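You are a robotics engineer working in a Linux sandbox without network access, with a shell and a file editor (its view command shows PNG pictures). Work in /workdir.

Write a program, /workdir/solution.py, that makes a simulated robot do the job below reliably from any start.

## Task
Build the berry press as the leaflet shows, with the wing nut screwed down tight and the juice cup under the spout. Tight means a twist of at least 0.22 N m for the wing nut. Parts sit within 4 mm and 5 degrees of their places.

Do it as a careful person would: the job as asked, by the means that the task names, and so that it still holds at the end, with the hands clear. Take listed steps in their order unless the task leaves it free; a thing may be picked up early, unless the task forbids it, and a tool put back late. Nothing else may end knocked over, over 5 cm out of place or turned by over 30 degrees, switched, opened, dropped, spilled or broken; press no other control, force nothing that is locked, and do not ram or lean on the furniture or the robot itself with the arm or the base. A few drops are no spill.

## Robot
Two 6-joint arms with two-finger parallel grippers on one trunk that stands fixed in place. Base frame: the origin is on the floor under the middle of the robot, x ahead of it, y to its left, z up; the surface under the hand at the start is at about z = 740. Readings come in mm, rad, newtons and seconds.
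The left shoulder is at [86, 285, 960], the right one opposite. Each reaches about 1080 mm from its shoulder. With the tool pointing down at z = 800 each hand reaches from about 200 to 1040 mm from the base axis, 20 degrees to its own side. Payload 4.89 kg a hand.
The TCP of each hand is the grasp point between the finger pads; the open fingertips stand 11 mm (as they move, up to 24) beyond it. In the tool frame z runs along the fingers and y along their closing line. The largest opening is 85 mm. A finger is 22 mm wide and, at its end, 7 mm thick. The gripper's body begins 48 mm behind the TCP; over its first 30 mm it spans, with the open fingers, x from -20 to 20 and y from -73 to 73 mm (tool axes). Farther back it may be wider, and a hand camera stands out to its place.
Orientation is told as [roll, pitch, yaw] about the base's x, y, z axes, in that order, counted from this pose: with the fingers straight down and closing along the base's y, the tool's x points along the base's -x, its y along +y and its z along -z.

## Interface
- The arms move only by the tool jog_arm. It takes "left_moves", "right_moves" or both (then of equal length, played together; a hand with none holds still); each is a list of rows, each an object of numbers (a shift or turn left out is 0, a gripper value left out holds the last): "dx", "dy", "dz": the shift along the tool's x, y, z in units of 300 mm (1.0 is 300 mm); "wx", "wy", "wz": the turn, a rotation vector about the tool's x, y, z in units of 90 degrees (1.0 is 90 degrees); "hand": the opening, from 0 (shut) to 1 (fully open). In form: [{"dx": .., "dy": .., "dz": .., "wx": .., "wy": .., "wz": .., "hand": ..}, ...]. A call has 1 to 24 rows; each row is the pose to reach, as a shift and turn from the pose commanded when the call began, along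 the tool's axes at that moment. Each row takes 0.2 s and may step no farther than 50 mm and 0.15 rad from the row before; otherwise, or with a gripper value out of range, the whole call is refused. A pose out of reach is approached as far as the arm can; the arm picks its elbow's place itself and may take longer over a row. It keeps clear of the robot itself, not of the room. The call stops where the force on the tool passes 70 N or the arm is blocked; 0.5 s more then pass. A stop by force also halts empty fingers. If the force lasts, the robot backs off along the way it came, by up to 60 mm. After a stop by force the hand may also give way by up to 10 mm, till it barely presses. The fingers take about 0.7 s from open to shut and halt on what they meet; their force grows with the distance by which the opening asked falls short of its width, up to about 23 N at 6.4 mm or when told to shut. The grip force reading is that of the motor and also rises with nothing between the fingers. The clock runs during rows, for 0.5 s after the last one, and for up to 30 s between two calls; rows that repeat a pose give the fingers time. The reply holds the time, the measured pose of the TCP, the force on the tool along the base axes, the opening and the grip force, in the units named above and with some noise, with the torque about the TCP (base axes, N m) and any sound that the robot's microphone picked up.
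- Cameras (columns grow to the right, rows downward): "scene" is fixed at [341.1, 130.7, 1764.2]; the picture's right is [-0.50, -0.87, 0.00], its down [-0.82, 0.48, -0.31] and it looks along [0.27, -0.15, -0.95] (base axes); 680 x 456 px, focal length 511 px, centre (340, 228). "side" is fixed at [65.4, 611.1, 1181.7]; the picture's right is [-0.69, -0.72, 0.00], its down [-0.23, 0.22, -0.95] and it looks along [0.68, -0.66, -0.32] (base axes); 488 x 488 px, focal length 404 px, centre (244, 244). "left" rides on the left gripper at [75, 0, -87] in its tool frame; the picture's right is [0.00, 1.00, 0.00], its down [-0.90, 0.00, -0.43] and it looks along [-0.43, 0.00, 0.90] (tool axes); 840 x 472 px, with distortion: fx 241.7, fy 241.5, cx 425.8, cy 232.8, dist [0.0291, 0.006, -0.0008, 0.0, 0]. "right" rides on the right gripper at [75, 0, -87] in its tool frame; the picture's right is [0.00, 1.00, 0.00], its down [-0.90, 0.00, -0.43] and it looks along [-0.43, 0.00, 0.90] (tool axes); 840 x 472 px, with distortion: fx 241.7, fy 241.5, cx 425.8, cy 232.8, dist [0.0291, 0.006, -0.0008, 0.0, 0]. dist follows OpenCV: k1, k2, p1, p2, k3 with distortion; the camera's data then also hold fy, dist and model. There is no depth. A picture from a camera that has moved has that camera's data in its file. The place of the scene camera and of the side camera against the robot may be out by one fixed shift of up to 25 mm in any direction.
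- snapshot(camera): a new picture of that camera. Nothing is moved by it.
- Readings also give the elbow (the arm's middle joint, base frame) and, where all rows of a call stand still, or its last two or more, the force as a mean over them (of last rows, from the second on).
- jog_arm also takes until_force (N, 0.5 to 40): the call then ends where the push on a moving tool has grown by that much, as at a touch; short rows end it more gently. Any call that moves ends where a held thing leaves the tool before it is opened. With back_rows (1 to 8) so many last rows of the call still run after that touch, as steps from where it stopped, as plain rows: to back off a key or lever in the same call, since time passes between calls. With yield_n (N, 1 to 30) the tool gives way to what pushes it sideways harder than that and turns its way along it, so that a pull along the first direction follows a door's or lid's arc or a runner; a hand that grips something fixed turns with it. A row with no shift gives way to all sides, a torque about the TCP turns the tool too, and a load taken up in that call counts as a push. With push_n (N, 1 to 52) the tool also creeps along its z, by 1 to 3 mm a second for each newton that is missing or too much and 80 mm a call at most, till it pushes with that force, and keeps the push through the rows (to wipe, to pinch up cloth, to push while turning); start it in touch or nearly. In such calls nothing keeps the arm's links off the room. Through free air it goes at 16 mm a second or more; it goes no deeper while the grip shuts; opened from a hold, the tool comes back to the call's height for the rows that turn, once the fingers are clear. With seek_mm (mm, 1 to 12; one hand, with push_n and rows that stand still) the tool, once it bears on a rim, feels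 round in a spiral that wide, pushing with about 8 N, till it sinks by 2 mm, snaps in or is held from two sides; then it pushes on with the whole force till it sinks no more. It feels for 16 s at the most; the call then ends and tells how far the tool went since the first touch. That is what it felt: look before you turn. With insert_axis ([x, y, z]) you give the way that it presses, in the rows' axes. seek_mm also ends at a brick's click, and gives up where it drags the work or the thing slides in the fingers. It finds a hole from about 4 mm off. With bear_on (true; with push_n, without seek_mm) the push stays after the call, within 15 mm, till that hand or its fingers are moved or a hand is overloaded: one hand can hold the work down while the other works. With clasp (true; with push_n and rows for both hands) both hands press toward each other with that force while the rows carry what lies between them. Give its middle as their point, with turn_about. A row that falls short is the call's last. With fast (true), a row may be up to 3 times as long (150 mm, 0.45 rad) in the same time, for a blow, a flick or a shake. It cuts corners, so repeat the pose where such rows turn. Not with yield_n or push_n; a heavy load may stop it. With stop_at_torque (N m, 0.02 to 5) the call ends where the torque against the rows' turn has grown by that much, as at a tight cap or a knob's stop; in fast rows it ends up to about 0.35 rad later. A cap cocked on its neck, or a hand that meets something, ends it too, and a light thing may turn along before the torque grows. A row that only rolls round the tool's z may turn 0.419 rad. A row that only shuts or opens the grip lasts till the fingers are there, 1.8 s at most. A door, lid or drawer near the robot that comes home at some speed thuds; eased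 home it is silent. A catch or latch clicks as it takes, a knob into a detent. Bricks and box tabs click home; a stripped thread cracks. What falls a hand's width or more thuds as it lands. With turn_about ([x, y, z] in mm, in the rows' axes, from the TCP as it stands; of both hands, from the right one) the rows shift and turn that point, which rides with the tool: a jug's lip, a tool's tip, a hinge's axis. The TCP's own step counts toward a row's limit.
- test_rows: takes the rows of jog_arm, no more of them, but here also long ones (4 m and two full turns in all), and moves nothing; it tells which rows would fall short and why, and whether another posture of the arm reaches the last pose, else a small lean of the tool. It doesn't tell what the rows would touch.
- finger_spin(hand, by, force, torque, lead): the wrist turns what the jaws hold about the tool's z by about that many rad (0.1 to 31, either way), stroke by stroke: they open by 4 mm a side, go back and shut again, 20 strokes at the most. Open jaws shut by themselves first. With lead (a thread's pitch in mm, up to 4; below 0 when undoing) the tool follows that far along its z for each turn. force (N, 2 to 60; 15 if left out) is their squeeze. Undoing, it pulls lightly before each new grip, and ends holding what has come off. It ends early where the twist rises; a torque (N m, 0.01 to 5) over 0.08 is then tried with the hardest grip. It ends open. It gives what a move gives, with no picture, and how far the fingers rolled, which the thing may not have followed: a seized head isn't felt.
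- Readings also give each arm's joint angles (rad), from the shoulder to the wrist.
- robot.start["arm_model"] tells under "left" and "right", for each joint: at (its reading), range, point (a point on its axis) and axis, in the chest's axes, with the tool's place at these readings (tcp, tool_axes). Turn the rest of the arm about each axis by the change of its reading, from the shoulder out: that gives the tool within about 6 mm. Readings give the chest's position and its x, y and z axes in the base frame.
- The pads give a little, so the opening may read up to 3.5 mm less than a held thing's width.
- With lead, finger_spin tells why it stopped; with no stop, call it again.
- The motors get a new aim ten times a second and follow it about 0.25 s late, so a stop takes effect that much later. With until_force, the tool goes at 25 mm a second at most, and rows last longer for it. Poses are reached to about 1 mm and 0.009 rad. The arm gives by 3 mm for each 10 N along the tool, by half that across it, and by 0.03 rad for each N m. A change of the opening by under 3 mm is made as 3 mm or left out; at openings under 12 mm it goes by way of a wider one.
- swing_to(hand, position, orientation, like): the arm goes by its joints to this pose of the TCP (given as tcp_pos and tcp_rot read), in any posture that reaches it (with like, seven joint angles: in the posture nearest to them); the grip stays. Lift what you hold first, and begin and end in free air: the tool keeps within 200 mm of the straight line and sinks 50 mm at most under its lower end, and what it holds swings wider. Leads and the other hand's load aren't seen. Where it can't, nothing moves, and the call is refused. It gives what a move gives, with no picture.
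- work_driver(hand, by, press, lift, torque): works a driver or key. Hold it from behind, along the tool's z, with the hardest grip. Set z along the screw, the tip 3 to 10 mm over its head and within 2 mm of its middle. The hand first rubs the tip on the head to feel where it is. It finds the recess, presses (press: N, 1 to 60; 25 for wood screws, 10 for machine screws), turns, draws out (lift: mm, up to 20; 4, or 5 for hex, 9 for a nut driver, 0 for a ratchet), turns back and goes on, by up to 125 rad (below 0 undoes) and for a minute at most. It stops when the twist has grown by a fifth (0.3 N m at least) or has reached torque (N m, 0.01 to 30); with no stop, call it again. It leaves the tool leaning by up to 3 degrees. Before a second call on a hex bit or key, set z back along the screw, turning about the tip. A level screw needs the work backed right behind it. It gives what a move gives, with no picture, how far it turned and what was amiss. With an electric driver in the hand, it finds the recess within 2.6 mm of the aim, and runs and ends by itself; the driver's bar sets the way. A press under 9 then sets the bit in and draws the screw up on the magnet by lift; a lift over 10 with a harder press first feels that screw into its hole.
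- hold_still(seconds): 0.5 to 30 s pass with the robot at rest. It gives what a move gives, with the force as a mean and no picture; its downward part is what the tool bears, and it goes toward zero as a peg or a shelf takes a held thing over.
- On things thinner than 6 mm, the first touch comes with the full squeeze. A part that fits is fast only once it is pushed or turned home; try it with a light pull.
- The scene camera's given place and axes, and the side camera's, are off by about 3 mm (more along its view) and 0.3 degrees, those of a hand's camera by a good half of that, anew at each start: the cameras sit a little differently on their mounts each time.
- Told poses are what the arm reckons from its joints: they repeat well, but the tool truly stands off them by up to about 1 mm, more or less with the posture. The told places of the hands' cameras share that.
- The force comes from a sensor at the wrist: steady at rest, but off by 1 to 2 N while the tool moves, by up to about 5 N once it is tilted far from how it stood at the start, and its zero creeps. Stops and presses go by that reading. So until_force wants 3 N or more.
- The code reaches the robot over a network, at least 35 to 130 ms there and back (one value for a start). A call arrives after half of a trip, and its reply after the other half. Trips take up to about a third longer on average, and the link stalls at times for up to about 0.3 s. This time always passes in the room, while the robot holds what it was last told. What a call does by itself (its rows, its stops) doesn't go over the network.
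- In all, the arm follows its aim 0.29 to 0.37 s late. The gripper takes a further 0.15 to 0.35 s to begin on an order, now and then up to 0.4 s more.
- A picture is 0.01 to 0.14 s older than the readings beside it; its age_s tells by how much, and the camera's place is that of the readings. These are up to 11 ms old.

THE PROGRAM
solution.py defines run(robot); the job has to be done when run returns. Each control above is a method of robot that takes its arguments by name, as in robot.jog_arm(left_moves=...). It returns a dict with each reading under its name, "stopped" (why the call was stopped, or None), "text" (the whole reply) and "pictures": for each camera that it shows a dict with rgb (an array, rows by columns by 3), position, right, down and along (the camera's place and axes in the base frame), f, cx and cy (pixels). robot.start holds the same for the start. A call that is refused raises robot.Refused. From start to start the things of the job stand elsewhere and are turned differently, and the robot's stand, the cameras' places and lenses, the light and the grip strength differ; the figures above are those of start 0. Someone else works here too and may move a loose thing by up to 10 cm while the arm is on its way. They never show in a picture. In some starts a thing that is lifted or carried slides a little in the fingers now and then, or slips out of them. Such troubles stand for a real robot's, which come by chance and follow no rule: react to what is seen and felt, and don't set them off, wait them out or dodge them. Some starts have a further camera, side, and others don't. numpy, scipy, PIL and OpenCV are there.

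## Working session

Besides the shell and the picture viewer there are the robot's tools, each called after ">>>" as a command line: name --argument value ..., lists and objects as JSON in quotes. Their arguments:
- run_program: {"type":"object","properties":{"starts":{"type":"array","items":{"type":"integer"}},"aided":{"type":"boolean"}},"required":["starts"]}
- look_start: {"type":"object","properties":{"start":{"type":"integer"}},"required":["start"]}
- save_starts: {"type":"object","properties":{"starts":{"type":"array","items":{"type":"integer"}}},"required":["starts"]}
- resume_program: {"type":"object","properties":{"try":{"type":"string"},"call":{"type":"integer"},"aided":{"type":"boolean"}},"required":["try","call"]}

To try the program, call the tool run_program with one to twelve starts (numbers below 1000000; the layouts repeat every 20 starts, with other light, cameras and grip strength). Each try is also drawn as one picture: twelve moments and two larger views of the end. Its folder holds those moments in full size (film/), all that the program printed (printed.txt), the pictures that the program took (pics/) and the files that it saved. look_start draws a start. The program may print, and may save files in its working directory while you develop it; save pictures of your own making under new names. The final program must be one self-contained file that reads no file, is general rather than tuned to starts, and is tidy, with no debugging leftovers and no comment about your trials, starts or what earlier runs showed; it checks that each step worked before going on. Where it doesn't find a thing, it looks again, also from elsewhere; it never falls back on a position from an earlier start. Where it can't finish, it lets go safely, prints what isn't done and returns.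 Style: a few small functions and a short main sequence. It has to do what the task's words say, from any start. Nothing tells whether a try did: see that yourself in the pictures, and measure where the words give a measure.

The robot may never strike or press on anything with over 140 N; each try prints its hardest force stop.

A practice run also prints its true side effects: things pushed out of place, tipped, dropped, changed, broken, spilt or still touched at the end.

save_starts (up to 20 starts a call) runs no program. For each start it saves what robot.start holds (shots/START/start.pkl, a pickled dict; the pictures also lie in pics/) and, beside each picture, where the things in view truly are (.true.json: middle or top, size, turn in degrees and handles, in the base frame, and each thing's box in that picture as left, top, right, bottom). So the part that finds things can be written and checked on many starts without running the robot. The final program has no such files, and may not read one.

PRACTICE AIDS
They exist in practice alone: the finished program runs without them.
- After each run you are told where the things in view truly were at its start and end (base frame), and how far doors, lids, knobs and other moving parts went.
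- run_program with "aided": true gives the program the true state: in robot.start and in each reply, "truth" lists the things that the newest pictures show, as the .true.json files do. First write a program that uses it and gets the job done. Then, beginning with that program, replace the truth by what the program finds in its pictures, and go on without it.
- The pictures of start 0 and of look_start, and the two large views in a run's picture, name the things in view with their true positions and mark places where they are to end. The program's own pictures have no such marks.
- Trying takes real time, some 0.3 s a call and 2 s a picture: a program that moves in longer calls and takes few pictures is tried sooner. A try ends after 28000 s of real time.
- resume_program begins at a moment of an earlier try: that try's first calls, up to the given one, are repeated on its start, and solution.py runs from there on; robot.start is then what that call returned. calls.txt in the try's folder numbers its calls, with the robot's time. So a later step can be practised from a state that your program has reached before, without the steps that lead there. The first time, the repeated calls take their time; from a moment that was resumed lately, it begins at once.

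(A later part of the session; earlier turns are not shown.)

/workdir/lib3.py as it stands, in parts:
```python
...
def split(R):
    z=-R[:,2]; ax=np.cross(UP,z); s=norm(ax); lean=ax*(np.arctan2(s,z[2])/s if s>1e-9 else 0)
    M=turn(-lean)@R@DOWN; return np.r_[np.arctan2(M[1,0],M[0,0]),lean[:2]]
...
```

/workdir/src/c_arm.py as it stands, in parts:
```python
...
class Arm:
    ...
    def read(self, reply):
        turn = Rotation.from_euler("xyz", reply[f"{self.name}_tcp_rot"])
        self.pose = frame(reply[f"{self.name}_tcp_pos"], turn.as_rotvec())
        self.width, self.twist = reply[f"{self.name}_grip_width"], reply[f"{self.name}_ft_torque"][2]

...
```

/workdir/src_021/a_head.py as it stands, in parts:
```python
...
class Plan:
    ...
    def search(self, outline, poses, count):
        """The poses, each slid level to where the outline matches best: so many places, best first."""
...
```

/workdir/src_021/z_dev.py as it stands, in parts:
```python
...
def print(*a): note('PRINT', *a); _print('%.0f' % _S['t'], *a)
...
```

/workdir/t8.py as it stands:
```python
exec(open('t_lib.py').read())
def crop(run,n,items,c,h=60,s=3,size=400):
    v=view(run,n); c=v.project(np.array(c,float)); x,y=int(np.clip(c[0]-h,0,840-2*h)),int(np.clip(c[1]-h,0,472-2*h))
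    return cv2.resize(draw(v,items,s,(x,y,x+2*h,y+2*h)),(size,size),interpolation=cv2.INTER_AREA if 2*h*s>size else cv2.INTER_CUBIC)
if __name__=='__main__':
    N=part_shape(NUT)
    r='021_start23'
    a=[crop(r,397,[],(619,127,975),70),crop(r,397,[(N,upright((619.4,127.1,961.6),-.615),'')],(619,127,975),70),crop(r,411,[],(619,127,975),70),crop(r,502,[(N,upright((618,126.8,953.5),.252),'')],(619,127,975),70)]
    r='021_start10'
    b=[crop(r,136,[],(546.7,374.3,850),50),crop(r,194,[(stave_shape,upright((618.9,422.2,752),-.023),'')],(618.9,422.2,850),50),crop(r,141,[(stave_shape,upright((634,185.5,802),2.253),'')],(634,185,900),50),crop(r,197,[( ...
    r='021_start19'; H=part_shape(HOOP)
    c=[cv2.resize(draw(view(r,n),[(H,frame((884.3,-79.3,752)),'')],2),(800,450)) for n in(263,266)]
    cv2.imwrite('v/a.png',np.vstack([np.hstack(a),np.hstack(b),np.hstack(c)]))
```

>>> run_program --starts '[0,2,3,4,5,6,7,9,11,13,14,15]' --aided true

```text
start 0: the program ran to its end; ended at 532 s after 318 calls; force stops 0; side effects: berry press leaflet is still touched; bp cup was dropped, not set down; bp washer was dropped, not set down; bp hoop was dropped, not set down; bp nut was dropped, not set down; picture: runs/022_start0/film.png
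truly, at the start (base frame, mm): press base middle [729.0, 88.0, 858.0], turned -89.0 degrees; stave middle [637.0, 408.0, 807.0], turned -90.0 degrees; stave middle [637.0, 362.0, 807.0], turned -90.0 degrees; stave middle [637.0, 317.0, 807.0], turned -90.0 degrees; stave middle [637.0, 272.0, 807.0], turned -90.0 degrees; stave middle [712.0, 408.0, 807.0], turned -90.0 degrees; stave middle [712.0, 362.0, 807.0], turned -90.0 degrees; stave middle [712.0, 317.0, 807.0], turned -90.0 degrees; stave middle [712.0, 272.0, 807.0], turned -90.0 degrees; stave middle [787.0, 408.0, 807.0], turned -90.0 degrees; stave middle [787.0, 362.0, 807.0], turned -90.0 degrees; stave middle [787.0, 317.0, 807.0], turned -90.0 degrees; stave middle [787.0, 272.0, 807.0], turned -90.0 degrees; hoop middle [784.0, -180.0, 761.0], turned -90.0 degrees; pressing board middle [647.0, -162.0, 769.0], turned -90.0 degrees; spacer block middle [599.0, -284.0, 766.0], turned -165.0 degrees
truly, at the end (base frame, mm): press base middle [729.0, 88.0, 858.0], turned -89.0 degrees; stave middle [637.0, 408.0, 807.0], turned -90.0 degrees; stave middle [637.0, 362.0, 807.0], turned -90.0 degrees; stave middle [637.0, 317.0, 807.0], turned -90.0 degrees; stave middle [637.0, 272.0, 807.0], turned -90.0 degrees; stave middle [712.0, 408.0, 807.0], turned -90.0 degrees; stave middle [712.0, 362.0, 807.0], turned -90.0 degrees; stave middle [712.0, 317.0, 807.0], turned -90.0 degrees; stave middle [712.0, 272.0, 807.0], turned -90.0 degrees; stave middle [787.0, 408.0, 807.0], turned -90.0 degrees; stave middle [787.0, 362.0, 807.0], turned -90.0 degrees; stave middle [787.0, 317.0, 807.0], turned -90.0 degrees; stave middle [787.0, 272.0, 807.0], turned -90.0 degrees; hoop middle [732.0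, -148.0, 761.0], turned -69.0 degrees; pressing board middle [729.0, 124.0, 841.0], turned -81.0 degrees; spacer block middle [662.0, 3.0, 763.0], turned 24.0 degrees
121 the part slipped out of the fingers
144 the part slipped out of the fingers
174 the part slipped out of the fingers
197 the part slipped out of the fingers
232 the part slipped out of the fingers
270 the part slipped out of the fingers
300 the part slipped out of the fingers
341 the part slipped out of the fingers
376 the part slipped out of the fingers
399 the part slipped out of the fingers
432 the part slipped out of the fingers
466 the part slipped out of the fingers
501 the part slipped out of the fingers
532 the spacer is no longer where it was seen
sim 532.3 real 1225

start 2: the program ran to its end; ended at 503 s after 304 calls; force stops 0; side effects: bp washer was dropped, not set down; bp cup was dropped, not set down; bp nut was dropped, not set down; bp hoop was dropped, not set down; picture: runs/022_start2/film.png
truly, at the start (base frame, mm): press base middle [775.0, 77.0, 858.0], turned -80.0 degrees; stave middle [701.0, 408.0, 807.0], turned -90.0 degrees; stave middle [701.0, 363.0, 807.0], turned -90.0 degrees; stave middle [701.0, 318.0, 807.0], turned -90.0 degrees; stave middle [702.0, 273.0, 807.0], turned -90.0 degrees; stave middle [776.0, 408.0, 807.0], turned -90.0 degrees; stave middle [776.0, 363.0, 807.0], turned -90.0 degrees; stave middle [776.0, 318.0, 807.0], turned -90.0 degrees; stave middle [777.0, 273.0, 807.0], turned -90.0 degrees; stave middle [851.0, 408.0, 807.0], turned -90.0 degrees; stave middle [851.0, 363.0, 807.0], turned -90.0 degrees; stave middle [851.0, 318.0, 807.0], turned -90.0 degrees; stave middle [852.0, 273.0, 807.0],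 turned -90.0 degrees; hoop middle [834.0, -180.0, 761.0], turned -90.0 degrees; pressing board middle [697.0, -162.0, 769.0], turned -90.0 degrees; spacer block middle [810.0, -369.0, 754.0], turned 110.0 degrees
truly, at the end (base frame, mm): press base middle [775.0, 77.0, 858.0], turned -80.0 degrees; stave middle [701.0, 408.0, 807.0], turned -90.0 degrees; stave middle [701.0, 363.0, 807.0], turned -90.0 degrees; stave middle [701.0, 318.0, 807.0], turned -90.0 degrees; stave middle [702.0, 273.0, 807.0], turned -90.0 degrees; stave middle [776.0, 408.0, 807.0], turned -90.0 degrees; stave middle [776.0, 363.0, 807.0], turned -90.0 degrees; stave middle [776.0, 318.0, 807.0], turned -90.0 degrees; stave middle [777.0, 273.0, 807.0], turned -90.0 degrees; stave middle [851.0, 408.0, 807.0], turned -90.0 degrees; stave middle [851.0, 363.0, 807.0], turned -90.0 degrees; stave middle [851.0, 318.0, 807.0], turned -90.0 degrees; stave middle [852.0, 273.0, 807.0], turned -90.0 degrees; hoop middle [765.0, -118.0, 761.0], turned -76.0 degrees; pressing board middle [768.0, 114.0, 841.0], turned -69.0 degrees; spacer block middle [780.0, -211.0, 775.0], turned 4.0 degrees
122 the part slipped out of the fingers
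145 the part slipped out of the fingers
176 the part slipped out of the fingers
186 the spacer is no longer where it was seen
214 the part slipped out of the fingers
236 the part slipped out of the fingers
276 the part slipped out of the fingers
294 the jaws closed to 40.3 mm instead of 25 mm
317 the wing nut is no longer where it was seen
345 the jaws closed to 40.9 mm instead of 25 mm
374 the part slipped out of the fingers
409 the part slipped out of the fingers
437 the jaws closed to 63.2 mm instead of 47 mm
459 the jaws closed to 63.2 mm instead of 47 mm
481 the jaws closed to 63.5 mm instead of 47 mm
503 the jaws closed to 63.5 mm instead of 47 mm
sim 502.6 real 1156

start 3: the program ran to its end; ended at 498 s after 289 calls; force stops 0; side effects: bp cup was dropped, not set down; bp washer was dropped, not set down; bp hoop was dropped, not set down; bp nut was dropped, not set down; picture: runs/022_start3/film.png
truly, at the start (base frame, mm): press base middle [620.0, 89.0, 858.0], turned -90.0 degrees; stave middle [537.0, 408.0, 807.0], turned -90.0 degrees; stave middle [537.0, 362.0, 807.0], turned -90.0 degrees; stave middle [537.0, 317.0, 807.0], turned -90.0 degrees; stave middle [537.0, 272.0, 807.0], turned -90.0 degrees; stave middle [612.0, 408.0, 807.0], turned -90.0 degrees; stave middle [612.0, 362.0, 807.0], turned -90.0 degrees; stave middle [612.0, 317.0, 807.0], turned -90.0 degrees; stave middle [612.0, 272.0, 807.0], turned -90.0 degrees; stave middle [687.0, 408.0, 807.0], turned -90.0 degrees; stave middle [687.0, 362.0, 807.0], turned -90.0 degrees; stave middle [687.0, 317.0, 807.0], turned -90.0 degrees; stave middle [687.0, 272.0, 807.0], turned -90.0 degrees; hoop middle [697.0, -180.0, 761.0], turned -74.0 degrees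; pressing board middle [547.0, -162.0, 769.0], turned -90.0 degrees; spacer block middle [742.0, -326.0, 766.0], turned -70.0 degrees
truly, at the end (base frame, mm): press base middle [620.0, 89.0, 858.0], turned -90.0 degrees; stave middle [537.0, 408.0, 807.0], turned -90.0 degrees; stave middle [537.0, 362.0, 807.0], turned -90.0 degrees; stave middle [537.0, 317.0, 807.0], turned -90.0 degrees; stave middle [537.0, 272.0, 807.0], turned -90.0 degrees; stave middle [612.0, 408.0, 807.0], turned -90.0 degrees; stave middle [612.0, 362.0, 807.0], turned -90.0 degrees; stave middle [612.0, 317.0, 807.0], turned -90.0 degrees; stave middle [612.0, 272.0, 807.0], turned -90.0 degrees; stave middle [687.0, 408.0, 807.0], turned -90.0 degrees; stave middle [687.0, 362.0, 807.0], turned -90.0 degrees; stave middle [687.0, 317.0, 807.0], turned -90.0 degrees; stave middle [687.0, 272.0, 807.0], turned -90.0 degrees; hoop middle [630.0, -121.0, 761.0], turned -31.0 degrees; pressing board middle [620.0, 126.0, 841.0], turned -76.0 degrees; spacer block middle [584.0, -21.0, 758.0], turned -83.0 degrees
122 the part slipped out of the fingers
144 the part slipped out of the fingers
175 the part slipped out of the fingers
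199 the part slipped out of the fingers
224 the part slipped out of the fingers
249 the part slipped out of the fingers
285 the part slipped out of the fingers
318 the part slipped out of the fingers
341 the part slipped out of the fingers
375 the part slipped out of the fingers
411 the part slipped out of the fingers
446 the part slipped out of the fingers
459 the spacer is no longer where it was seen
495 the part slipped out of the fingers
sim 497.9 real 1259

start 4: the program ran to its end; ended at 665 s after 391 calls; force stops 0; side effects: bp cup was dropped, not set down; bp hoop was dropped, not set down; bp nut was dropped, not set down; bp washer was dropped, not set down; picture: runs/022_start4/film.png
truly, at the start (base frame, mm): press base middle [766.0, 57.0, 858.0], turned -89.0 degrees; stave middle [687.0, 408.0, 807.0], turned -90.0 degrees; stave middle [687.0, 362.0, 807.0], turned -90.0 degrees; stave middle [687.0, 317.0, 807.0], turned -90.0 degrees; stave middle [687.0, 272.0, 807.0], turned -90.0 degrees; stave middle [762.0, 408.0, 807.0], turned -90.0 degrees; stave middle [762.0, 362.0, 807.0], turned -90.0 degrees; stave middle [762.0, 317.0, 807.0], turned -90.0 degrees; stave middle [762.0, 272.0, 807.0], turned -90.0 degrees; stave middle [837.0, 408.0, 807.0], turned -90.0 degrees; stave middle [837.0, 362.0, 807.0], turned -90.0 degrees; stave middle [837.0, 317.0, 807.0], turned -90.0 degrees; stave middle [837.0, 272.0, 807.0], turned -90.0 degrees; hoop middle [834.0, -180.0, 761.0], turned -90.0 degrees; pressing board middle [639.0, -171.0, 769.0], turned 21.0 degrees; spacer block middle [877.0, -302.0, 766.0], turned -90.0 degrees
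truly, at the end (base frame, mm): press base middle [766.0, 57.0, 858.0], turned -89.0 degrees; stave middle [687.0, 408.0, 807.0], turned -90.0 degrees; stave middle [687.0, 362.0, 807.0], turned -90.0 degrees; stave middle [687.0, 317.0, 807.0], turned -90.0 degrees; stave middle [687.0, 272.0, 807.0], turned -90.0 degrees; stave middle [762.0, 408.0, 807.0], turned -90.0 degrees; stave middle [762.0, 362.0, 807.0], turned -90.0 degrees; stave middle [762.0, 317.0, 807.0], turned -90.0 degrees; stave middle [762.0, 272.0, 807.0], turned -90.0 degrees; stave middle [837.0, 408.0, 807.0], turned -90.0 degrees; stave middle [837.0, 362.0, 807.0], turned -90.0 degrees; stave middle [837.0, 317.0, 807.0], turned -90.0 degrees; stave middle [837.0, 272.0, 807.0], turned -90.0 degrees; hoop middle [815.0, -167.0, 761.0], turned -51.0 degrees; pressing board middle [765.0, 94.0, 841.0], turned 22.0 degrees; spacer block middle [816.0, -191.0, 766.0], turned -68.0 degrees
120 the part slipped out of the fingers
143 the part slipped out of the fingers
174 the part slipped out of the fingers
202 the part slipped out of the fingers
227 the part slipped out of the fingers
252 the part slipped out of the fingers
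293 the part slipped out of the fingers
302 the wing nut is no longer where it was seen
394 the wing nut is no longer where it was seen
407 the wing nut is no longer where it was seen
434 the part slipped out of the fingers
458 the part slipped out of the fingers
487 the part slipped out of the fingers
522 the part slipped out of the fingers
564 the part slipped out of the fingers
665 no spacer is in sight
sim 665.1 real 1511

start 5: the program ran to its end; ended at 678 s after 389 calls; force stops 0; side effects: bp block3 on the floor; bp cup was dropped, not set down; bp nut was dropped, not set down; bp washer was dropped, not set down; bp hoop was dropped, not set down; picture: runs/022_start5/film.png
truly, at the start (base frame, mm): press base middle [597.0, 54.0, 858.0], turned -89.0 degrees; stave middle [549.0, 407.0, 807.0], turned -88.0 degrees; stave middle [551.0, 362.0, 807.0], turned -88.0 degrees; stave middle [552.0, 317.0, 807.0], turned -88.0 degrees; stave middle [554.0, 273.0, 807.0], turned -88.0 degrees; stave middle [624.0, 410.0, 807.0], turned -88.0 degrees; stave middle [625.0, 365.0, 807.0], turned -88.0 degrees; stave middle [627.0, 320.0, 807.0], turned -88.0 degrees; stave middle [629.0, 275.0, 807.0], turned -88.0 degrees; stave middle [699.0, 413.0, 807.0], turned -88.0 degrees; stave middle [700.0, 368.0, 807.0], turned -88.0 degrees; stave middle [702.0, 323.0, 807.0], turned -88.0 degrees; stave middle [703.0, 278.0, 807.0], turned -88.0 degrees; hoop middle [684.0, -180.0, 761.0], turned -90.0 degrees; pressing board middle [547.0, -162.0, 769.0], turned -90.0 degrees; spacer block middle [597.0, -375.0, 754.0], turned -109.0 degrees
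truly, at the end (base frame, mm): press base middle [597.0, 54.0, 858.0], turned -89.0 degrees; stave middle [549.0, 407.0, 807.0], turned -88.0 degrees; stave middle [551.0, 362.0, 807.0], turned -88.0 degrees; stave middle [552.0, 317.0, 807.0], turned -88.0 degrees; stave middle [554.0, 273.0, 807.0], turned -88.0 degrees; stave middle [624.0, 410.0, 807.0], turned -88.0 degrees; stave middle [625.0, 365.0, 807.0], turned -88.0 degrees; stave middle [627.0, 320.0, 807.0], turned -88.0 degrees; stave middle [629.0, 275.0, 807.0], turned -88.0 degrees; stave middle [699.0, 413.0, 807.0], turned -88.0 degrees; stave middle [700.0, 368.0, 807.0], turned -88.0 degrees; stave middle [702.0, 323.0, 807.0], turned -88.0 degrees; stave middle [703.0, 278.0, 807.0], turned -88.0 degrees; hoop middle [622.0, -139.0, 761.0], turned -46.0 degrees; pressing board middle [595.0, 92.0, 841.0], turned -76.0 degrees; spacer block middle [524.0, -38.0, 763.0], turned 180.0 degrees
122 the part slipped out of the fingers
146 the part slipped out of the fingers
178 the part slipped out of the fingers
214 the part slipped out of the fingers
253 the part slipped out of the fingers
293 the part slipped out of the fingers
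329 the part slipped out of the fingers
353 the part slipped out of the fingers
380 the part slipped out of the fingers
415 the part slipped out of the fingers
440 the part slipped out of the fingers
481 the part slipped out of the fingers
504 the part slipped out of the fingers
573 the part slipped out of the fingers
678 no spacer is in sight
sim 677.7 real 1497

start 6: the program ran to its end; ended at 618 s after 357 calls; force stops 0; side effects: bp nut was dropped, not set down; bp washer was dropped, not set down; bp cup was dropped, not set down; bp hoop was dropped, not set down; picture: runs/022_start6/film.png
truly, at the start (base frame, mm): press base middle [649.0, 111.0, 858.0], turned -94.0 degrees; stave middle [537.0, 458.0, 807.0], turned -90.0 degrees; stave middle [537.0, 413.0, 807.0], turned -90.0 degrees; stave middle [537.0, 368.0, 807.0], turned -90.0 degrees; stave middle [537.0, 323.0, 807.0], turned -90.0 degrees; stave middle [612.0, 458.0, 807.0], turned -90.0 degrees; stave middle [612.0, 413.0, 807.0], turned -90.0 degrees; stave middle [612.0, 368.0, 807.0], turned -90.0 degrees; stave middle [612.0, 323.0, 807.0], turned -90.0 degrees; stave middle [687.0, 458.0, 807.0], turned -90.0 degrees; stave middle [687.0, 413.0, 807.0], turned -90.0 degrees; stave middle [687.0, 368.0, 807.0], turned -90.0 degrees; stave middle [687.0, 323.0, 807.0], turned -90.0 degrees; hoop middle [685.0, -138.0, 761.0], turned -90.0 degrees; pressing board middle [548.0, -120.0, 769.0], turned -90.0 degrees; spacer block middle [756.0, -247.0, 766.0], turned -100.0 degrees
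truly, at the end (base frame, mm): press base middle [649.0, 111.0, 858.0], turned -94.0 degrees; stave middle [537.0, 458.0, 807.0], turned -90.0 degrees; stave middle [537.0, 413.0, 807.0], turned -90.0 degrees; stave middle [537.0, 368.0, 807.0], turned -90.0 degrees; stave middle [537.0, 323.0, 807.0], turned -90.0 degrees; stave middle [612.0, 458.0, 807.0], turned -90.0 degrees; stave middle [612.0, 413.0, 807.0], turned -90.0 degrees; stave middle [612.0, 368.0, 807.0], turned -90.0 degrees; stave middle [612.0, 323.0, 807.0], turned -90.0 degrees; stave middle [687.0, 458.0, 807.0], turned -90.0 degrees; stave middle [687.0, 413.0, 807.0], turned -90.0 degrees; stave middle [687.0, 368.0, 807.0], turned -90.0 degrees; stave middle [687.0, 323.0, 807.0], turned -90.0 degrees; hoop middle [672.0, -115.0, 761.0], turned -62.0 degrees; pressing board middle [650.0, 149.0, 841.0], turned -80.0 degrees; spacer block middle [674.0, -96.0, 766.0], turned -53.0 degrees
124 the part slipped out of the fingers
147 the part slipped out of the fingers
177 the part slipped out of the fingers
198 the spacer is no longer where it was seen
227 the part slipped out of the fingers
263 the part slipped out of the fingers
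294 the part slipped out of the fingers
329 the part slipped out of the fingers
354 the part slipped out of the fingers
395 the part slipped out of the fingers
418 the part slipped out of the fingers
447 the part slipped out of the fingers
481 the part slipped out of the fingers
514 the part slipped out of the fingers
618 no spacer is in sight
sim 617.7 real 1407

start 7: the program ran to its end; ended at 556 s after 314 calls; force stops 0; side effects: bp nut was dropped, not set down; bp cup was dropped, not set down; bp hoop was dropped, not set down; bp washer was dropped, not set down; picture: runs/022_start7/film.png
truly, at the start (base frame, mm): press base middle [771.0, 73.0, 858.0], turned -94.0 degrees; stave middle [698.0, 406.0, 807.0], turned -90.0 degrees; stave middle [698.0, 361.0, 807.0], turned -90.0 degrees; stave middle [698.0, 316.0, 807.0], turned -90.0 degrees; stave middle [697.0, 271.0, 807.0], turned -90.0 degrees; stave middle [773.0, 406.0, 807.0], turned -90.0 degrees; stave middle [773.0, 361.0, 807.0], turned -90.0 degrees; stave middle [773.0, 316.0, 807.0], turned -90.0 degrees; stave middle [772.0, 271.0, 807.0], turned -90.0 degrees; stave middle [848.0, 406.0, 807.0], turned -90.0 degrees; stave middle [848.0, 361.0, 807.0], turned -90.0 degrees; stave middle [848.0, 316.0, 807.0], turned -90.0 degrees; stave middle [847.0, 271.0, 807.0], turned -90.0 degrees; hoop middle [963.0, -234.0, 757.0], turned -177.0 degrees; pressing board middle [697.0, -162.0, 769.0], turned -90.0 degrees; spacer block middle [715.0, -285.0, 766.0], turned 37.0 degrees
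truly, at the end (base frame, mm): press base middle [771.0, 73.0, 858.0], turned -94.0 degrees; stave middle [698.0, 406.0, 807.0], turned -90.0 degrees; stave middle [698.0, 361.0, 807.0], turned -90.0 degrees; stave middle [698.0, 316.0, 807.0], turned -90.0 degrees; stave middle [697.0, 271.0, 807.0], turned -90.0 degrees; stave middle [773.0, 406.0, 807.0], turned -90.0 degrees; stave middle [773.0, 361.0, 807.0], turned -90.0 degrees; stave middle [773.0, 316.0, 807.0], turned -90.0 degrees; stave middle [772.0, 271.0, 807.0], turned -90.0 degrees; stave middle [848.0, 406.0, 807.0], turned -90.0 degrees; stave middle [848.0, 361.0, 807.0], turned -90.0 degrees; stave middle [848.0, 316.0, 807.0], turned -90.0 degrees; stave middle [847.0, 271.0, 807.0], turned -90.0 degrees; hoop middle [923.0, -213.0, 760.0], turned -3.0 degrees; pressing board middle [773.0, 111.0, 841.0], turned -68.0 degrees; spacer block middle [704.0, -65.0, 779.0], turned 68.0 degrees
129 the part slipped out of the fingers
155 the part slipped out of the fingers
187 the part slipped out of the fingers
214 the part slipped out of the fingers
241 the part slipped out of the fingers
269 the part slipped out of the fingers
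298 the part slipped out of the fingers
325 the part slipped out of the fingers
348 the part slipped out of the fingers
383 the part slipped out of the fingers
408 the part slipped out of the fingers
444 the part slipped out of the fingers
467 the part slipped out of the fingers
501 the part slipped out of the fingers
513 the spacer is no longer where it was seen
535 the jaws closed to 62.7 mm instead of 47 mm
556 the jaws closed to 63.3 mm instead of 47 mm
sim 556.0 real 1235

start 9: the program ran to its end; ended at 612 s after 360 calls; force stops 0; side effects: bp nut was dropped, not set down; bp cup was dropped, not set down; bp hoop was dropped, not set down; bp washer was dropped, not set down; picture: runs/022_start9/film.png
truly, at the start (base frame, mm): press base middle [784.0, 122.0, 858.0], turned -97.0 degrees; stave middle [737.0, 458.0, 807.0], turned -90.0 degrees; stave middle [737.0, 413.0, 807.0], turned -90.0 degrees; stave middle [737.0, 368.0, 807.0], turned -90.0 degrees; stave middle [737.0, 323.0, 807.0], turned -90.0 degrees; stave middle [812.0, 458.0, 807.0], turned -90.0 degrees; stave middle [812.0, 413.0, 807.0], turned -90.0 degrees; stave middle [812.0, 368.0, 807.0], turned -90.0 degrees; stave middle [812.0, 323.0, 807.0], turned -90.0 degrees; stave middle [887.0, 458.0, 807.0], turned -90.0 degrees; stave middle [887.0, 413.0, 807.0], turned -90.0 degrees; stave middle [887.0, 368.0, 807.0], turned -90.0 degrees; stave middle [887.0, 323.0, 807.0], turned -90.0 degrees; hoop middle [884.0, -130.0, 761.0], turned -90.0 degrees; pressing board middle [747.0, -112.0, 769.0], turned -90.0 degrees; spacer block middle [907.0, -324.0, 754.0], turned 152.0 degrees
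truly, at the end (base frame, mm): press base middle [789.0, 120.0, 858.0], turned -93.0 degrees; stave middle [737.0, 458.0, 807.0], turned -90.0 degrees; stave middle [737.0, 413.0, 807.0], turned -90.0 degrees; stave middle [737.0, 368.0, 807.0], turned -90.0 degrees; stave middle [737.0, 323.0, 807.0], turned -90.0 degrees; stave middle [812.0, 458.0, 807.0], turned -90.0 degrees; stave middle [812.0, 413.0, 807.0], turned -90.0 degrees; stave middle [812.0, 368.0, 807.0], turned -90.0 degrees; stave middle [812.0, 323.0, 807.0], turned -90.0 degrees; stave middle [887.0, 458.0, 807.0], turned -90.0 degrees; stave middle [887.0, 413.0, 807.0], turned -90.0 degrees; stave middle [887.0, 368.0, 807.0], turned -90.0 degrees; stave middle [887.0, 323.0, 807.0], turned -90.0 degrees; hoop middle [800.0, -114.0, 761.0], turned -65.0 degrees; pressing board middle [791.0, 157.0, 841.0], turned -78.0 degrees; spacer block middle [769.0, -34.0, 763.0], turned -168.0 degrees
120 the part slipped out of the fingers
144 the part slipped out of the fingers
176 the part slipped out of the fingers
203 the part slipped out of the fingers
238 the part slipped out of the fingers
278 the part slipped out of the fingers
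307 the part slipped out of the fingers
330 the part slipped out of the fingers
358 the part slipped out of the fingers
394 the part slipped out of the fingers
413 the jaws closed to 52.7 mm instead of 37 mm
444 the part slipped out of the fingers
453 the cup is no longer where it was seen
467 the cup is no longer where it was seen
494 the part slipped out of the fingers
518 the way leads out of the right arm's reach
612 no spacer is in sight
sim 612.2 real 1388

start 11: the program ran to its end; ended at 530 s after 311 calls; force stops 0; side effects: bp hoop was dropped, not set down; bp cup was dropped, not set down; bp washer was dropped, not set down; bp nut was dropped, not set down; bp follower was dropped, not set down; picture: runs/022_start11/film.png
truly, at the start (base frame, mm): press base middle [674.0, 182.0, 858.0], turned -86.0 degrees; stave middle [637.0, 508.0, 807.0], turned -90.0 degrees; stave middle [637.0, 463.0, 807.0], turned -90.0 degrees; stave middle [637.0, 418.0, 807.0], turned -90.0 degrees; stave middle [637.0, 373.0, 807.0], turned -90.0 degrees; stave middle [712.0, 508.0, 807.0], turned -90.0 degrees; stave middle [712.0, 463.0, 807.0], turned -90.0 degrees; stave middle [712.0, 418.0, 807.0], turned -90.0 degrees; stave middle [712.0, 373.0, 807.0], turned -90.0 degrees; stave middle [787.0, 508.0, 807.0], turned -90.0 degrees; stave middle [787.0, 463.0, 807.0], turned -90.0 degrees; stave middle [787.0, 418.0, 807.0], turned -90.0 degrees; stave middle [787.0, 373.0, 807.0], turned -90.0 degrees; hoop middle [784.0, -80.0, 761.0], turned -90.0 degrees; pressing board middle [647.0, -62.0, 769.0], turned -90.0 degrees; spacer block middle [564.0, -159.0, 766.0], turned -87.0 degrees
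truly, at the end (base frame, mm): press base middle [674.0, 182.0, 858.0], turned -86.0 degrees; stave middle [637.0, 508.0, 807.0], turned -90.0 degrees; stave middle [637.0, 463.0, 807.0], turned -90.0 degrees; stave middle [637.0, 418.0, 807.0], turned -90.0 degrees; stave middle [637.0, 373.0, 807.0], turned -90.0 degrees; stave middle [712.0, 508.0, 807.0], turned -90.0 degrees; stave middle [712.0, 463.0, 807.0], turned -90.0 degrees; stave middle [712.0, 418.0, 807.0], turned -90.0 degrees; stave middle [712.0, 373.0, 807.0], turned -90.0 degrees; stave middle [787.0, 508.0, 807.0], turned -90.0 degrees; stave middle [787.0, 463.0, 807.0], turned -90.0 degrees; stave middle [787.0, 418.0, 807.0], turned -90.0 degrees; stave middle [787.0, 373.0, 807.0], turned -90.0 degrees; hoop middle [719.0, -24.0, 761.0], turned -84.0 degrees; pressing board middle [672.0, 220.0, 841.0], turned -80.0 degrees; spacer block middle [631.0, 28.0, 763.0], turned 26.0 degrees
119 the part slipped out of the fingers
142 the part slipped out of the fingers
174 the part slipped out of the fingers
197 the part slipped out of the fingers
233 the part slipped out of the fingers
266 the part slipped out of the fingers
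299 the part slipped out of the fingers
321 the part slipped out of the fingers
355 the part slipped out of the fingers
379 the part slipped out of the fingers
419 the part slipped out of the fingers
457 the part slipped out of the fingers
484 the part slipped out of the fingers
514 the part slipped out of the fingers
530 the spacer is out of reach
sim 529.9 real 1187

start 13: the program ran to its end; ended at 563 s after 349 calls; force stops 0; side effects: bp block2 on the floor; bp nut was dropped, not set down; bp washer was dropped, not set down; bp hoop was dropped, not set down; picture: runs/022_start13/film.png
truly, at the start (base frame, mm): press base middle [741.0, 32.0, 858.0], turned -82.0 degrees; stave middle [687.0, 358.0, 807.0], turned -90.0 degrees; stave middle [687.0, 312.0, 807.0], turned -90.0 degrees; stave middle [687.0, 268.0, 807.0], turned -90.0 degrees; stave middle [687.0, 223.0, 807.0], turned -90.0 degrees; stave middle [762.0, 358.0, 807.0], turned -90.0 degrees; stave middle [762.0, 312.0, 807.0], turned -90.0 degrees; stave middle [762.0, 268.0, 807.0], turned -90.0 degrees; stave middle [762.0, 223.0, 807.0], turned -90.0 degrees; stave middle [837.0, 358.0, 807.0], turned -90.0 degrees; stave middle [837.0, 312.0, 807.0], turned -90.0 degrees; stave middle [837.0, 268.0, 807.0], turned -90.0 degrees; stave middle [837.0, 223.0, 807.0], turned -90.0 degrees; hoop middle [834.0, -230.0, 761.0], turned -90.0 degrees; pressing board middle [697.0, -212.0, 769.0], turned -90.0 degrees; spacer block middle [903.0, -386.0, 766.0], turned 57.0 degrees
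truly, at the end (base frame, mm): press base middle [741.0, 32.0, 858.0], turned -82.0 degrees; stave middle [687.0, 358.0, 807.0], turned -90.0 degrees; stave middle [687.0, 312.0, 807.0], turned -90.0 degrees; stave middle [687.0, 268.0, 807.0], turned -90.0 degrees; stave middle [687.0, 223.0, 807.0], turned -90.0 degrees; stave middle [762.0, 358.0, 807.0], turned -90.0 degrees; stave middle [762.0, 312.0, 807.0], turned -90.0 degrees; stave middle [762.0, 268.0, 807.0], turned -90.0 degrees; stave middle [762.0, 223.0, 807.0], turned -90.0 degrees; stave middle [837.0, 358.0, 807.0], turned -90.0 degrees; stave middle [837.0, 312.0, 807.0], turned -90.0 degrees; stave middle [837.0, 268.0, 807.0], turned -90.0 degrees; stave middle [837.0, 223.0, 807.0], turned -90.0 degrees; hoop middle [759.0, -178.0, 761.0], turned -43.0 degrees; pressing board middle [736.0, 68.0, 841.0], turned -69.0 degrees; spacer block middle [736.0, -172.0, 766.0], turned -110.0 degrees
116 the part slipped out of the fingers
138 the part slipped out of the fingers
167 the part slipped out of the fingers
178 the spacer is no longer where it was seen
205 the part slipped out of the fingers
227 the part slipped out of the fingers
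286 the part slipped out of the fingers
297 the wing nut is no longer where it was seen
394 no wing nut is in sight
422 the part slipped out of the fingers
450 the part slipped out of the fingers
481 the part slipped out of the fingers
511 the part slipped out of the fingers
544 the part slipped out of the fingers
563 the spacer is no longer where it was seen
sim 563.0 real 1288

start 14: the program ran to its end; ended at 608 s after 349 calls; force stops 0; side effects: bp washer was dropped, not set down; bp hoop was dropped, not set down; bp nut was dropped, not set down; picture: runs/022_start14/film.png
truly, at the start (base frame, mm): press base middle [639.0, 53.0, 858.0], turned -89.0 degrees; stave middle [587.0, 408.0, 807.0], turned -90.0 degrees; stave middle [587.0, 362.0, 807.0], turned -90.0 degrees; stave middle [587.0, 317.0, 807.0], turned -90.0 degrees; stave middle [587.0, 272.0, 807.0], turned -90.0 degrees; stave middle [662.0, 408.0, 807.0], turned -90.0 degrees; stave middle [662.0, 362.0, 807.0], turned -90.0 degrees; stave middle [662.0, 317.0, 807.0], turned -90.0 degrees; stave middle [662.0, 272.0, 807.0], turned -90.0 degrees; stave middle [737.0, 408.0, 807.0], turned -90.0 degrees; stave middle [737.0, 362.0, 807.0], turned -90.0 degrees; stave middle [737.0, 317.0, 807.0], turned -90.0 degrees; stave middle [737.0, 272.0, 807.0], turned -90.0 degrees; hoop middle [758.0, -172.0, 761.0], turned 85.0 degrees; pressing board middle [597.0, -162.0, 769.0], turned -90.0 degrees; spacer block middle [806.0, -330.0, 766.0], turned -179.0 degrees
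truly, at the end (base frame, mm): press base middle [639.0, 53.0, 858.0], turned -89.0 degrees; stave middle [587.0, 408.0, 807.0], turned -90.0 degrees; stave middle [587.0, 362.0, 807.0], turned -90.0 degrees; stave middle [587.0, 317.0, 807.0], turned -90.0 degrees; stave middle [587.0, 272.0, 807.0], turned -90.0 degrees; stave middle [662.0, 408.0, 807.0], turned -90.0 degrees; stave middle [662.0, 362.0, 807.0], turned -90.0 degrees; stave middle [662.0, 317.0, 807.0], turned -90.0 degrees; stave middle [662.0, 272.0, 807.0], turned -90.0 degrees; stave middle [737.0, 408.0, 807.0], turned -90.0 degrees; stave middle [737.0, 362.0, 807.0], turned -90.0 degrees; stave middle [737.0, 317.0, 807.0], turned -90.0 degrees; stave middle [737.0, 272.0, 807.0], turned -90.0 degrees; hoop middle [751.0, -178.0, 761.0], turned 111.0 degrees; pressing board middle [638.0, 90.0, 841.0], turned -78.0 degrees; spacer block middle [806.0, -330.0, 766.0], turned -179.0 degrees
121 the part slipped out of the fingers
138 the part slipped out of the fingers
170 the part slipped out of the fingers
206 the part slipped out of the fingers
226 the part slipped out of the fingers
250 the part slipped out of the fingers
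283 the part slipped out of the fingers
293 the wing nut is no longer where it was seen
326 the part slipped out of the fingers
359 the part slipped out of the fingers
386 the part slipped out of the fingers
484 no cup is in sight
516 the part slipped out of the fingers
542 the part slipped out of the fingers
566 the part slipped out of the fingers
605 the part slipped out of the fingers
sim 607.6 real 1383

start 15: the program ran to its end; ended at 522 s after 308 calls; force stops 0; side effects: bp nut was dropped, not set down; bp washer was dropped, not set down; bp hoop was dropped, not set down; bp cup was dropped, not set down; picture: runs/022_start15/film.png
truly, at the start (base frame, mm): press base middle [827.0, 145.0, 858.0], turned -92.0 degrees; stave middle [737.0, 458.0, 807.0], turned -90.0 degrees; stave middle [737.0, 413.0, 807.0], turned -90.0 degrees; stave middle [737.0, 368.0, 807.0], turned -90.0 degrees; stave middle [737.0, 323.0, 807.0], turned -90.0 degrees; stave middle [812.0, 458.0, 807.0], turned -90.0 degrees; stave middle [812.0, 413.0, 807.0], turned -90.0 degrees; stave middle [812.0, 368.0, 807.0], turned -90.0 degrees; stave middle [812.0, 323.0, 807.0], turned -90.0 degrees; stave middle [887.0, 458.0, 807.0], turned -90.0 degrees; stave middle [887.0, 413.0, 807.0], turned -90.0 degrees; stave middle [887.0, 368.0, 807.0], turned -90.0 degrees; stave middle [887.0, 323.0, 807.0], turned -90.0 degrees; hoop middle [889.0, -141.0, 761.0], turned -90.0 degrees; pressing board middle [747.0, -112.0, 769.0], turned -90.0 degrees; spacer block middle [695.0, -312.0, 760.0], turned 131.0 degrees
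truly, at the end (base frame, mm): press base middle [835.0, 154.0, 858.0], turned -90.0 degrees; stave middle [737.0, 458.0, 807.0], turned -90.0 degrees; stave middle [737.0, 413.0, 807.0], turned -90.0 degrees; stave middle [737.0, 368.0, 807.0], turned -90.0 degrees; stave middle [737.0, 323.0, 807.0], turned -90.0 degrees; stave middle [812.0, 458.0, 807.0], turned -90.0 degrees; stave middle [812.0, 413.0, 807.0], turned -90.0 degrees; stave middle [812.0, 368.0, 807.0], turned -90.0 degrees; stave middle [812.0, 323.0, 807.0], turned -90.0 degrees; stave middle [887.0, 458.0, 807.0], turned -90.0 degrees; stave middle [887.0, 413.0, 807.0], turned -90.0 degrees; stave middle [887.0, 368.0, 807.0], turned -90.0 degrees; stave middle [887.0, 323.0, 807.0], turned -90.0 degrees; hoop middle [853.0, -56.0, 761.0], turned -53.0 degrees; pressing board middle [745.0, -142.0, 769.0], turned -90.0 degrees; spacer block middle [821.0, 67.0, 771.0], turned -18.0 degrees
77 Trouble: the pressing board is no longer where it was seen
107 the part slipped out of the fingers
131 the part slipped out of the fingers
163 the part slipped out of the fingers
200 the part slipped out of the fingers
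225 the spacer has moved
256 the part slipped out of the fingers
292 the part slipped out of the fingers
316 the part slipped out of the fingers
340 the part slipped out of the fingers
363 the part slipped out of the fingers
394 the part slipped out of the fingers
426 the part slipped out of the fingers
458 the part slipped out of the fingers
483 the part slipped out of the fingers
501 the spacer has moved
522 the spacer is out of reach
sim 521.5 real 1230
```

```bash
cd /workdir && sed -n 5,20p runs/022_start11/notes.txt | cut -c1-200; echo; for r in runs/022_start* runs/021_start*; do echo -n "$(basename $r): "; grep -A1 -m1 " load \[.*TRUE" $r/notes.txt | cut -c13-60 | head -1 | tr '\n' ' '; grep -m1 "release" $r/notes.txt | cut -c13-; done; tail -5 runs/022_start0/notes.txt | cut -c1-200
```

```text
  39   64.7   parts v39 pres[646.9 -61.2 752.0 y0.000 t0.000,0.000] 1.00 hoop[784.0 -79.2 752.0 y0.000 t0.000,0.000] 0.94 spac[781.4 -222.7 752.0 y-0.000 t0.000,0.000] 0.90 wing[558.3 -53.0 751.1 y1.4
  41   67.9   again (v39 v41) [647.5 -60.8 752.0 y-0.000 t0.000,0.000] 0.99 TRUE [647.0, -62.0, 769.0] t0
  44   71.9   again (v44) [647.7 -60.6 752.0 y-0.000 t0.000,0.000] 0.94 TRUE [647.0, -62.0, 769.0] t0
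  45   74.3   take [645.1 -62.0 793.5 y0.524 t0.068,-0.122] w 44.0 load [-3.2 -0.1 -41.5 y-0.528 t0.002,0.140]
  49   82.7   fit v49 shape 0.71 OK [669.3 219.5 1006.9 y0.286 t-0.008,0.008]
  49   82.7   fit v49 press_ 0.93 OK [670.7 219.5 740.0 y-1.506 t0.000,0.000]
  49   82.7   load [-3.5 0.0 -40.7 y-0.529 t0.003,0.147] [670.0 218.9 1006.9 y0.286 t-0.008,0.008] TRUE [670.0, 219.0, 1023.0] t0
  52   88.5   ! right [669.1, 217.8, 976.2] F [-0.2, -0.8, -0.8] w 44.0 stopped in row 12 (right hand): the force on the tool changed by as mu
  53   89.8   ! right [667.5, 218.0, 976.1] F [-0.3, -0.4, 0.1] w 61.2 heard: thud
  53   89.8   release [667.5 218.0 976.1 y0.810 t0.107,-0.104]
  55   91.6   fit v55 press_ 0.84 OK [670.7 219.6 740.0 y-1.507 t0.000,0.000]
  55   91.6   fit v55 <lambd 0.66 OK [670.7 219.9 827.3 y0.286 t0.017,-0.007]
  55   91.6 ======== True
  58   96.1 parts v58 hoop[783.9 -79.0 752.0 y0.000 t0.000,0.000] 0.94 wing[566.9 -58.1 752.0 y1.574 t0.000,0.000] 0.97 cup[628.0 -285.5 740.0 y0.000 t0.000,0.000] 0.94 spac[806.4 -295.8 740.0 y0.000 
  62  102.2 parts v62 hoop[783.6 -78.7 752.0 y-0.000 t0.000,0.000] 0.90 spac[806.3 -295.7 740.0 y0.000 t0.000,0.000] 0.86 spac[781.5 -222.5 752.0 y0.000 t0.000,0.000] 0.86
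  64  105.5 again (v62 v64) [783.7 -78.8 752.0 y-0.000 t0.000,0.000] 0.52 TRUE [784.0, -80.0, 761.0] t0

022_start0:   load [-4.1 0.0 -40.3 y-0.531 t-0.005,0.141] [7   release [727.3 124.3 933.4 y0.686 t0.093,-0.109]
022_start11:   load [-3.5 0.0 -40.7 y-0.529 t0.003,0.147] [67   release [667.5 218.0 976.1 y0.810 t0.107,-0.104]
022_start13:   load [-1.0 0.0 -39.5 y-0.265 t0.004,0.014] [73   release [736.1 68.6 933.7 y0.623 t0.000,-0.017]
022_start14:   load [-1.0 0.0 -39.7 y-0.523 t0.012,0.016] [63   release [637.6 91.0 933.6 y0.726 t-0.002,-0.023]
022_start15: 022_start2:   load [-3.4 0.0 -40.2 y-0.262 t0.009,0.148] [76   release [764.8 112.4 933.2 y0.647 t0.080,-0.125]
022_start3:   load [-0.5 0.0 -39.9 y-0.529 t-0.002,0.012] [6   release [619.9 126.1 932.5 y0.771 t0.007,-0.011]
022_start4:   load [-3.3 0.0 -41.1 y-0.529 t0.009,0.151] [76   release [764.8 92.2 933.5 y0.625 t0.085,-0.130]
022_start5:   load [-1.0 0.0 -38.6 y-0.519 t0.000,0.014] [59   release [595.1 91.5 933.3 y0.756 t0.005,-0.002]
022_start6:   load [0.4 0.0 -40.3 y-0.525 t0.010,0.008] [652   release [649.0 149.5 933.3 y0.771 t0.001,-0.016]
022_start7:   load [-4.6 0.0 -39.6 y-0.267 t0.014,0.150] [77   release [771.3 110.1 933.3 y0.639 t0.082,-0.130]
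022_start9:   load [-7.7 0.0 -40.8 y-0.534 t-0.002,0.232] [7   release [787.0 157.5 933.1 y0.672 t0.144,-0.182]
021_start1:   load [-0.5 0.0 -41.7 y0.524 t0.007,0.012] [850   release [850.7 261.8 933.0 y-0.204 t-0.009,-0.008]
021_start10:   load [-0.3 0.0 -39.5 y-0.522 t0.012,0.012] [59   release [598.1 151.2 933.7 y0.815 t-0.003,-0.023]
021_start17:   load [-12.0 0.0 -39.2 y-0.574 t0.011,0.437] [7   release [787.3 169.1 932.9 y0.674 t0.263,-0.346]
021_start18:   load [-2.6 0.0 -40.8 y-0.531 t0.002,0.095] [66   release [668.3 230.7 933.3 y0.819 t0.069,-0.061]
021_start19:   load [-12.4 0.0 -38.9 y-0.559 t0.007,0.435] [8   release [808.8 192.8 983.5 y0.689 t0.271,-0.344]
021_start22:   load [-5.0 0.0 -41.1 y-0.263 t0.009,0.152] [76   release [768.0 112.8 932.6 y0.639 t0.078,-0.122]
021_start23:   load [-0.2 0.0 -39.3 y-0.518 t0.007,0.009] [61   release [618.3 126.7 932.8 y0.769 t0.003,-0.007]
021_start24:   load [-3.9 0.0 -38.6 y-0.533 t-0.007,0.142] [7   release [765.3 92.9 933.4 y0.626 t0.091,-0.117]
021_start26:   load [-0.5 0.0 -40.2 y-0.522 t0.009,0.003] [65   release [651.9 148.0 933.6 y0.768 t-0.006,-0.006]
021_start29:   load [-7.6 0.0 -40.7 y-0.543 t0.006,0.228] [78   release [785.4 157.7 933.4 y0.667 t0.138,-0.180]
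021_start31:   load [-3.6 0.0 -40.7 y-0.525 t-0.003,0.141] [6   release [670.0 216.3 932.9 y0.803 t0.111,-0.093]
021_start8:   load [0.1 0.0 -40.0 y-0.518 t0.009,0.007] [708   release [707.4 115.9 932.9 y0.688 t-0.004,-0.012]
 308  514.8 parts v308 hoop[731.7 -147.4 752.0 y-0.000 t0.000,0.000] 0.76
 310  518.5 parts v310 hoop[731.5 -147.7 752.0 y0.000 t0.000,0.000] 0.95
 312  522.2 parts v312 hoop[731.8 -147.3 752.0 y0.000 t0.000,0.000] 0.84 spac[940.7 -49.7 754.8 y-0.001 t0.366,0.022] 0.76
 316  528.2 parts v316 wing[1114.9 32.6 752.0 y1.200 t0.000,0.000] 0.80
 318  532.3 PRINT the spacer is no longer where it was seen
```

```bash
cd /workdir && python3 - <<'EOF'
import re,glob,collections
C=collections.Counter()
for r in sorted(glob.glob('runs/022_start*')):
    L=open(r+'/notes.txt').read().split('\n')
    for l in L:
        m=re.search(r'DROP (.*?) \[(.*?)\] v(\d+) (FOUND|ODD) (.*)',l)
        if m: C[m.group(1),m.group(4)]+=1
print(sorted(C.items()))
EOF
cat > t11.py <<'EOF'
from t8 import *
import re
ims=[]
for r in sorted(glob.glob('runs/022_start*')):
    for l in open(r+'/notes.txt'):
        m=re.search(r'DROP (.*?) \[(.*?)\] v(\d+) (FOUND|ODD) (.*)',l)
        if m and m.group(4)=='ODD' and m.group(1)!='spacer':
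            p=[float(x) for x in m.group(2).split()[:2]]
            im=crop(r[5:],int(m.group(3)),[],(*p,760),75,2,220); cv2.putText(im,'%s %s v%s'%(r[14:],m.group(1),m.group(3)),(3,14),0,.5,(255,255,255)); ims.append(im)
ims+=[ims[0]*0]*(-len(ims)%7)
cv2.imwrite('v/a.png',np.vstack([np.hstack(ims[i:i+7]) for i in range(0,len(ims),7)]))
EOF
python3 t11.py
```

```text
[(('cup', 'FOUND'), 6), (('cup', 'ODD'), 10), (('hoop', 'FOUND'), 24), (('spacer', 'FOUND'), 36), (('spacer', 'ODD'), 33), (('washer', 'FOUND'), 10), (('washer', 'ODD'), 9), (('wing nut', 'FOUND'), 15), (('wing nut', 'ODD'), 8)]
```

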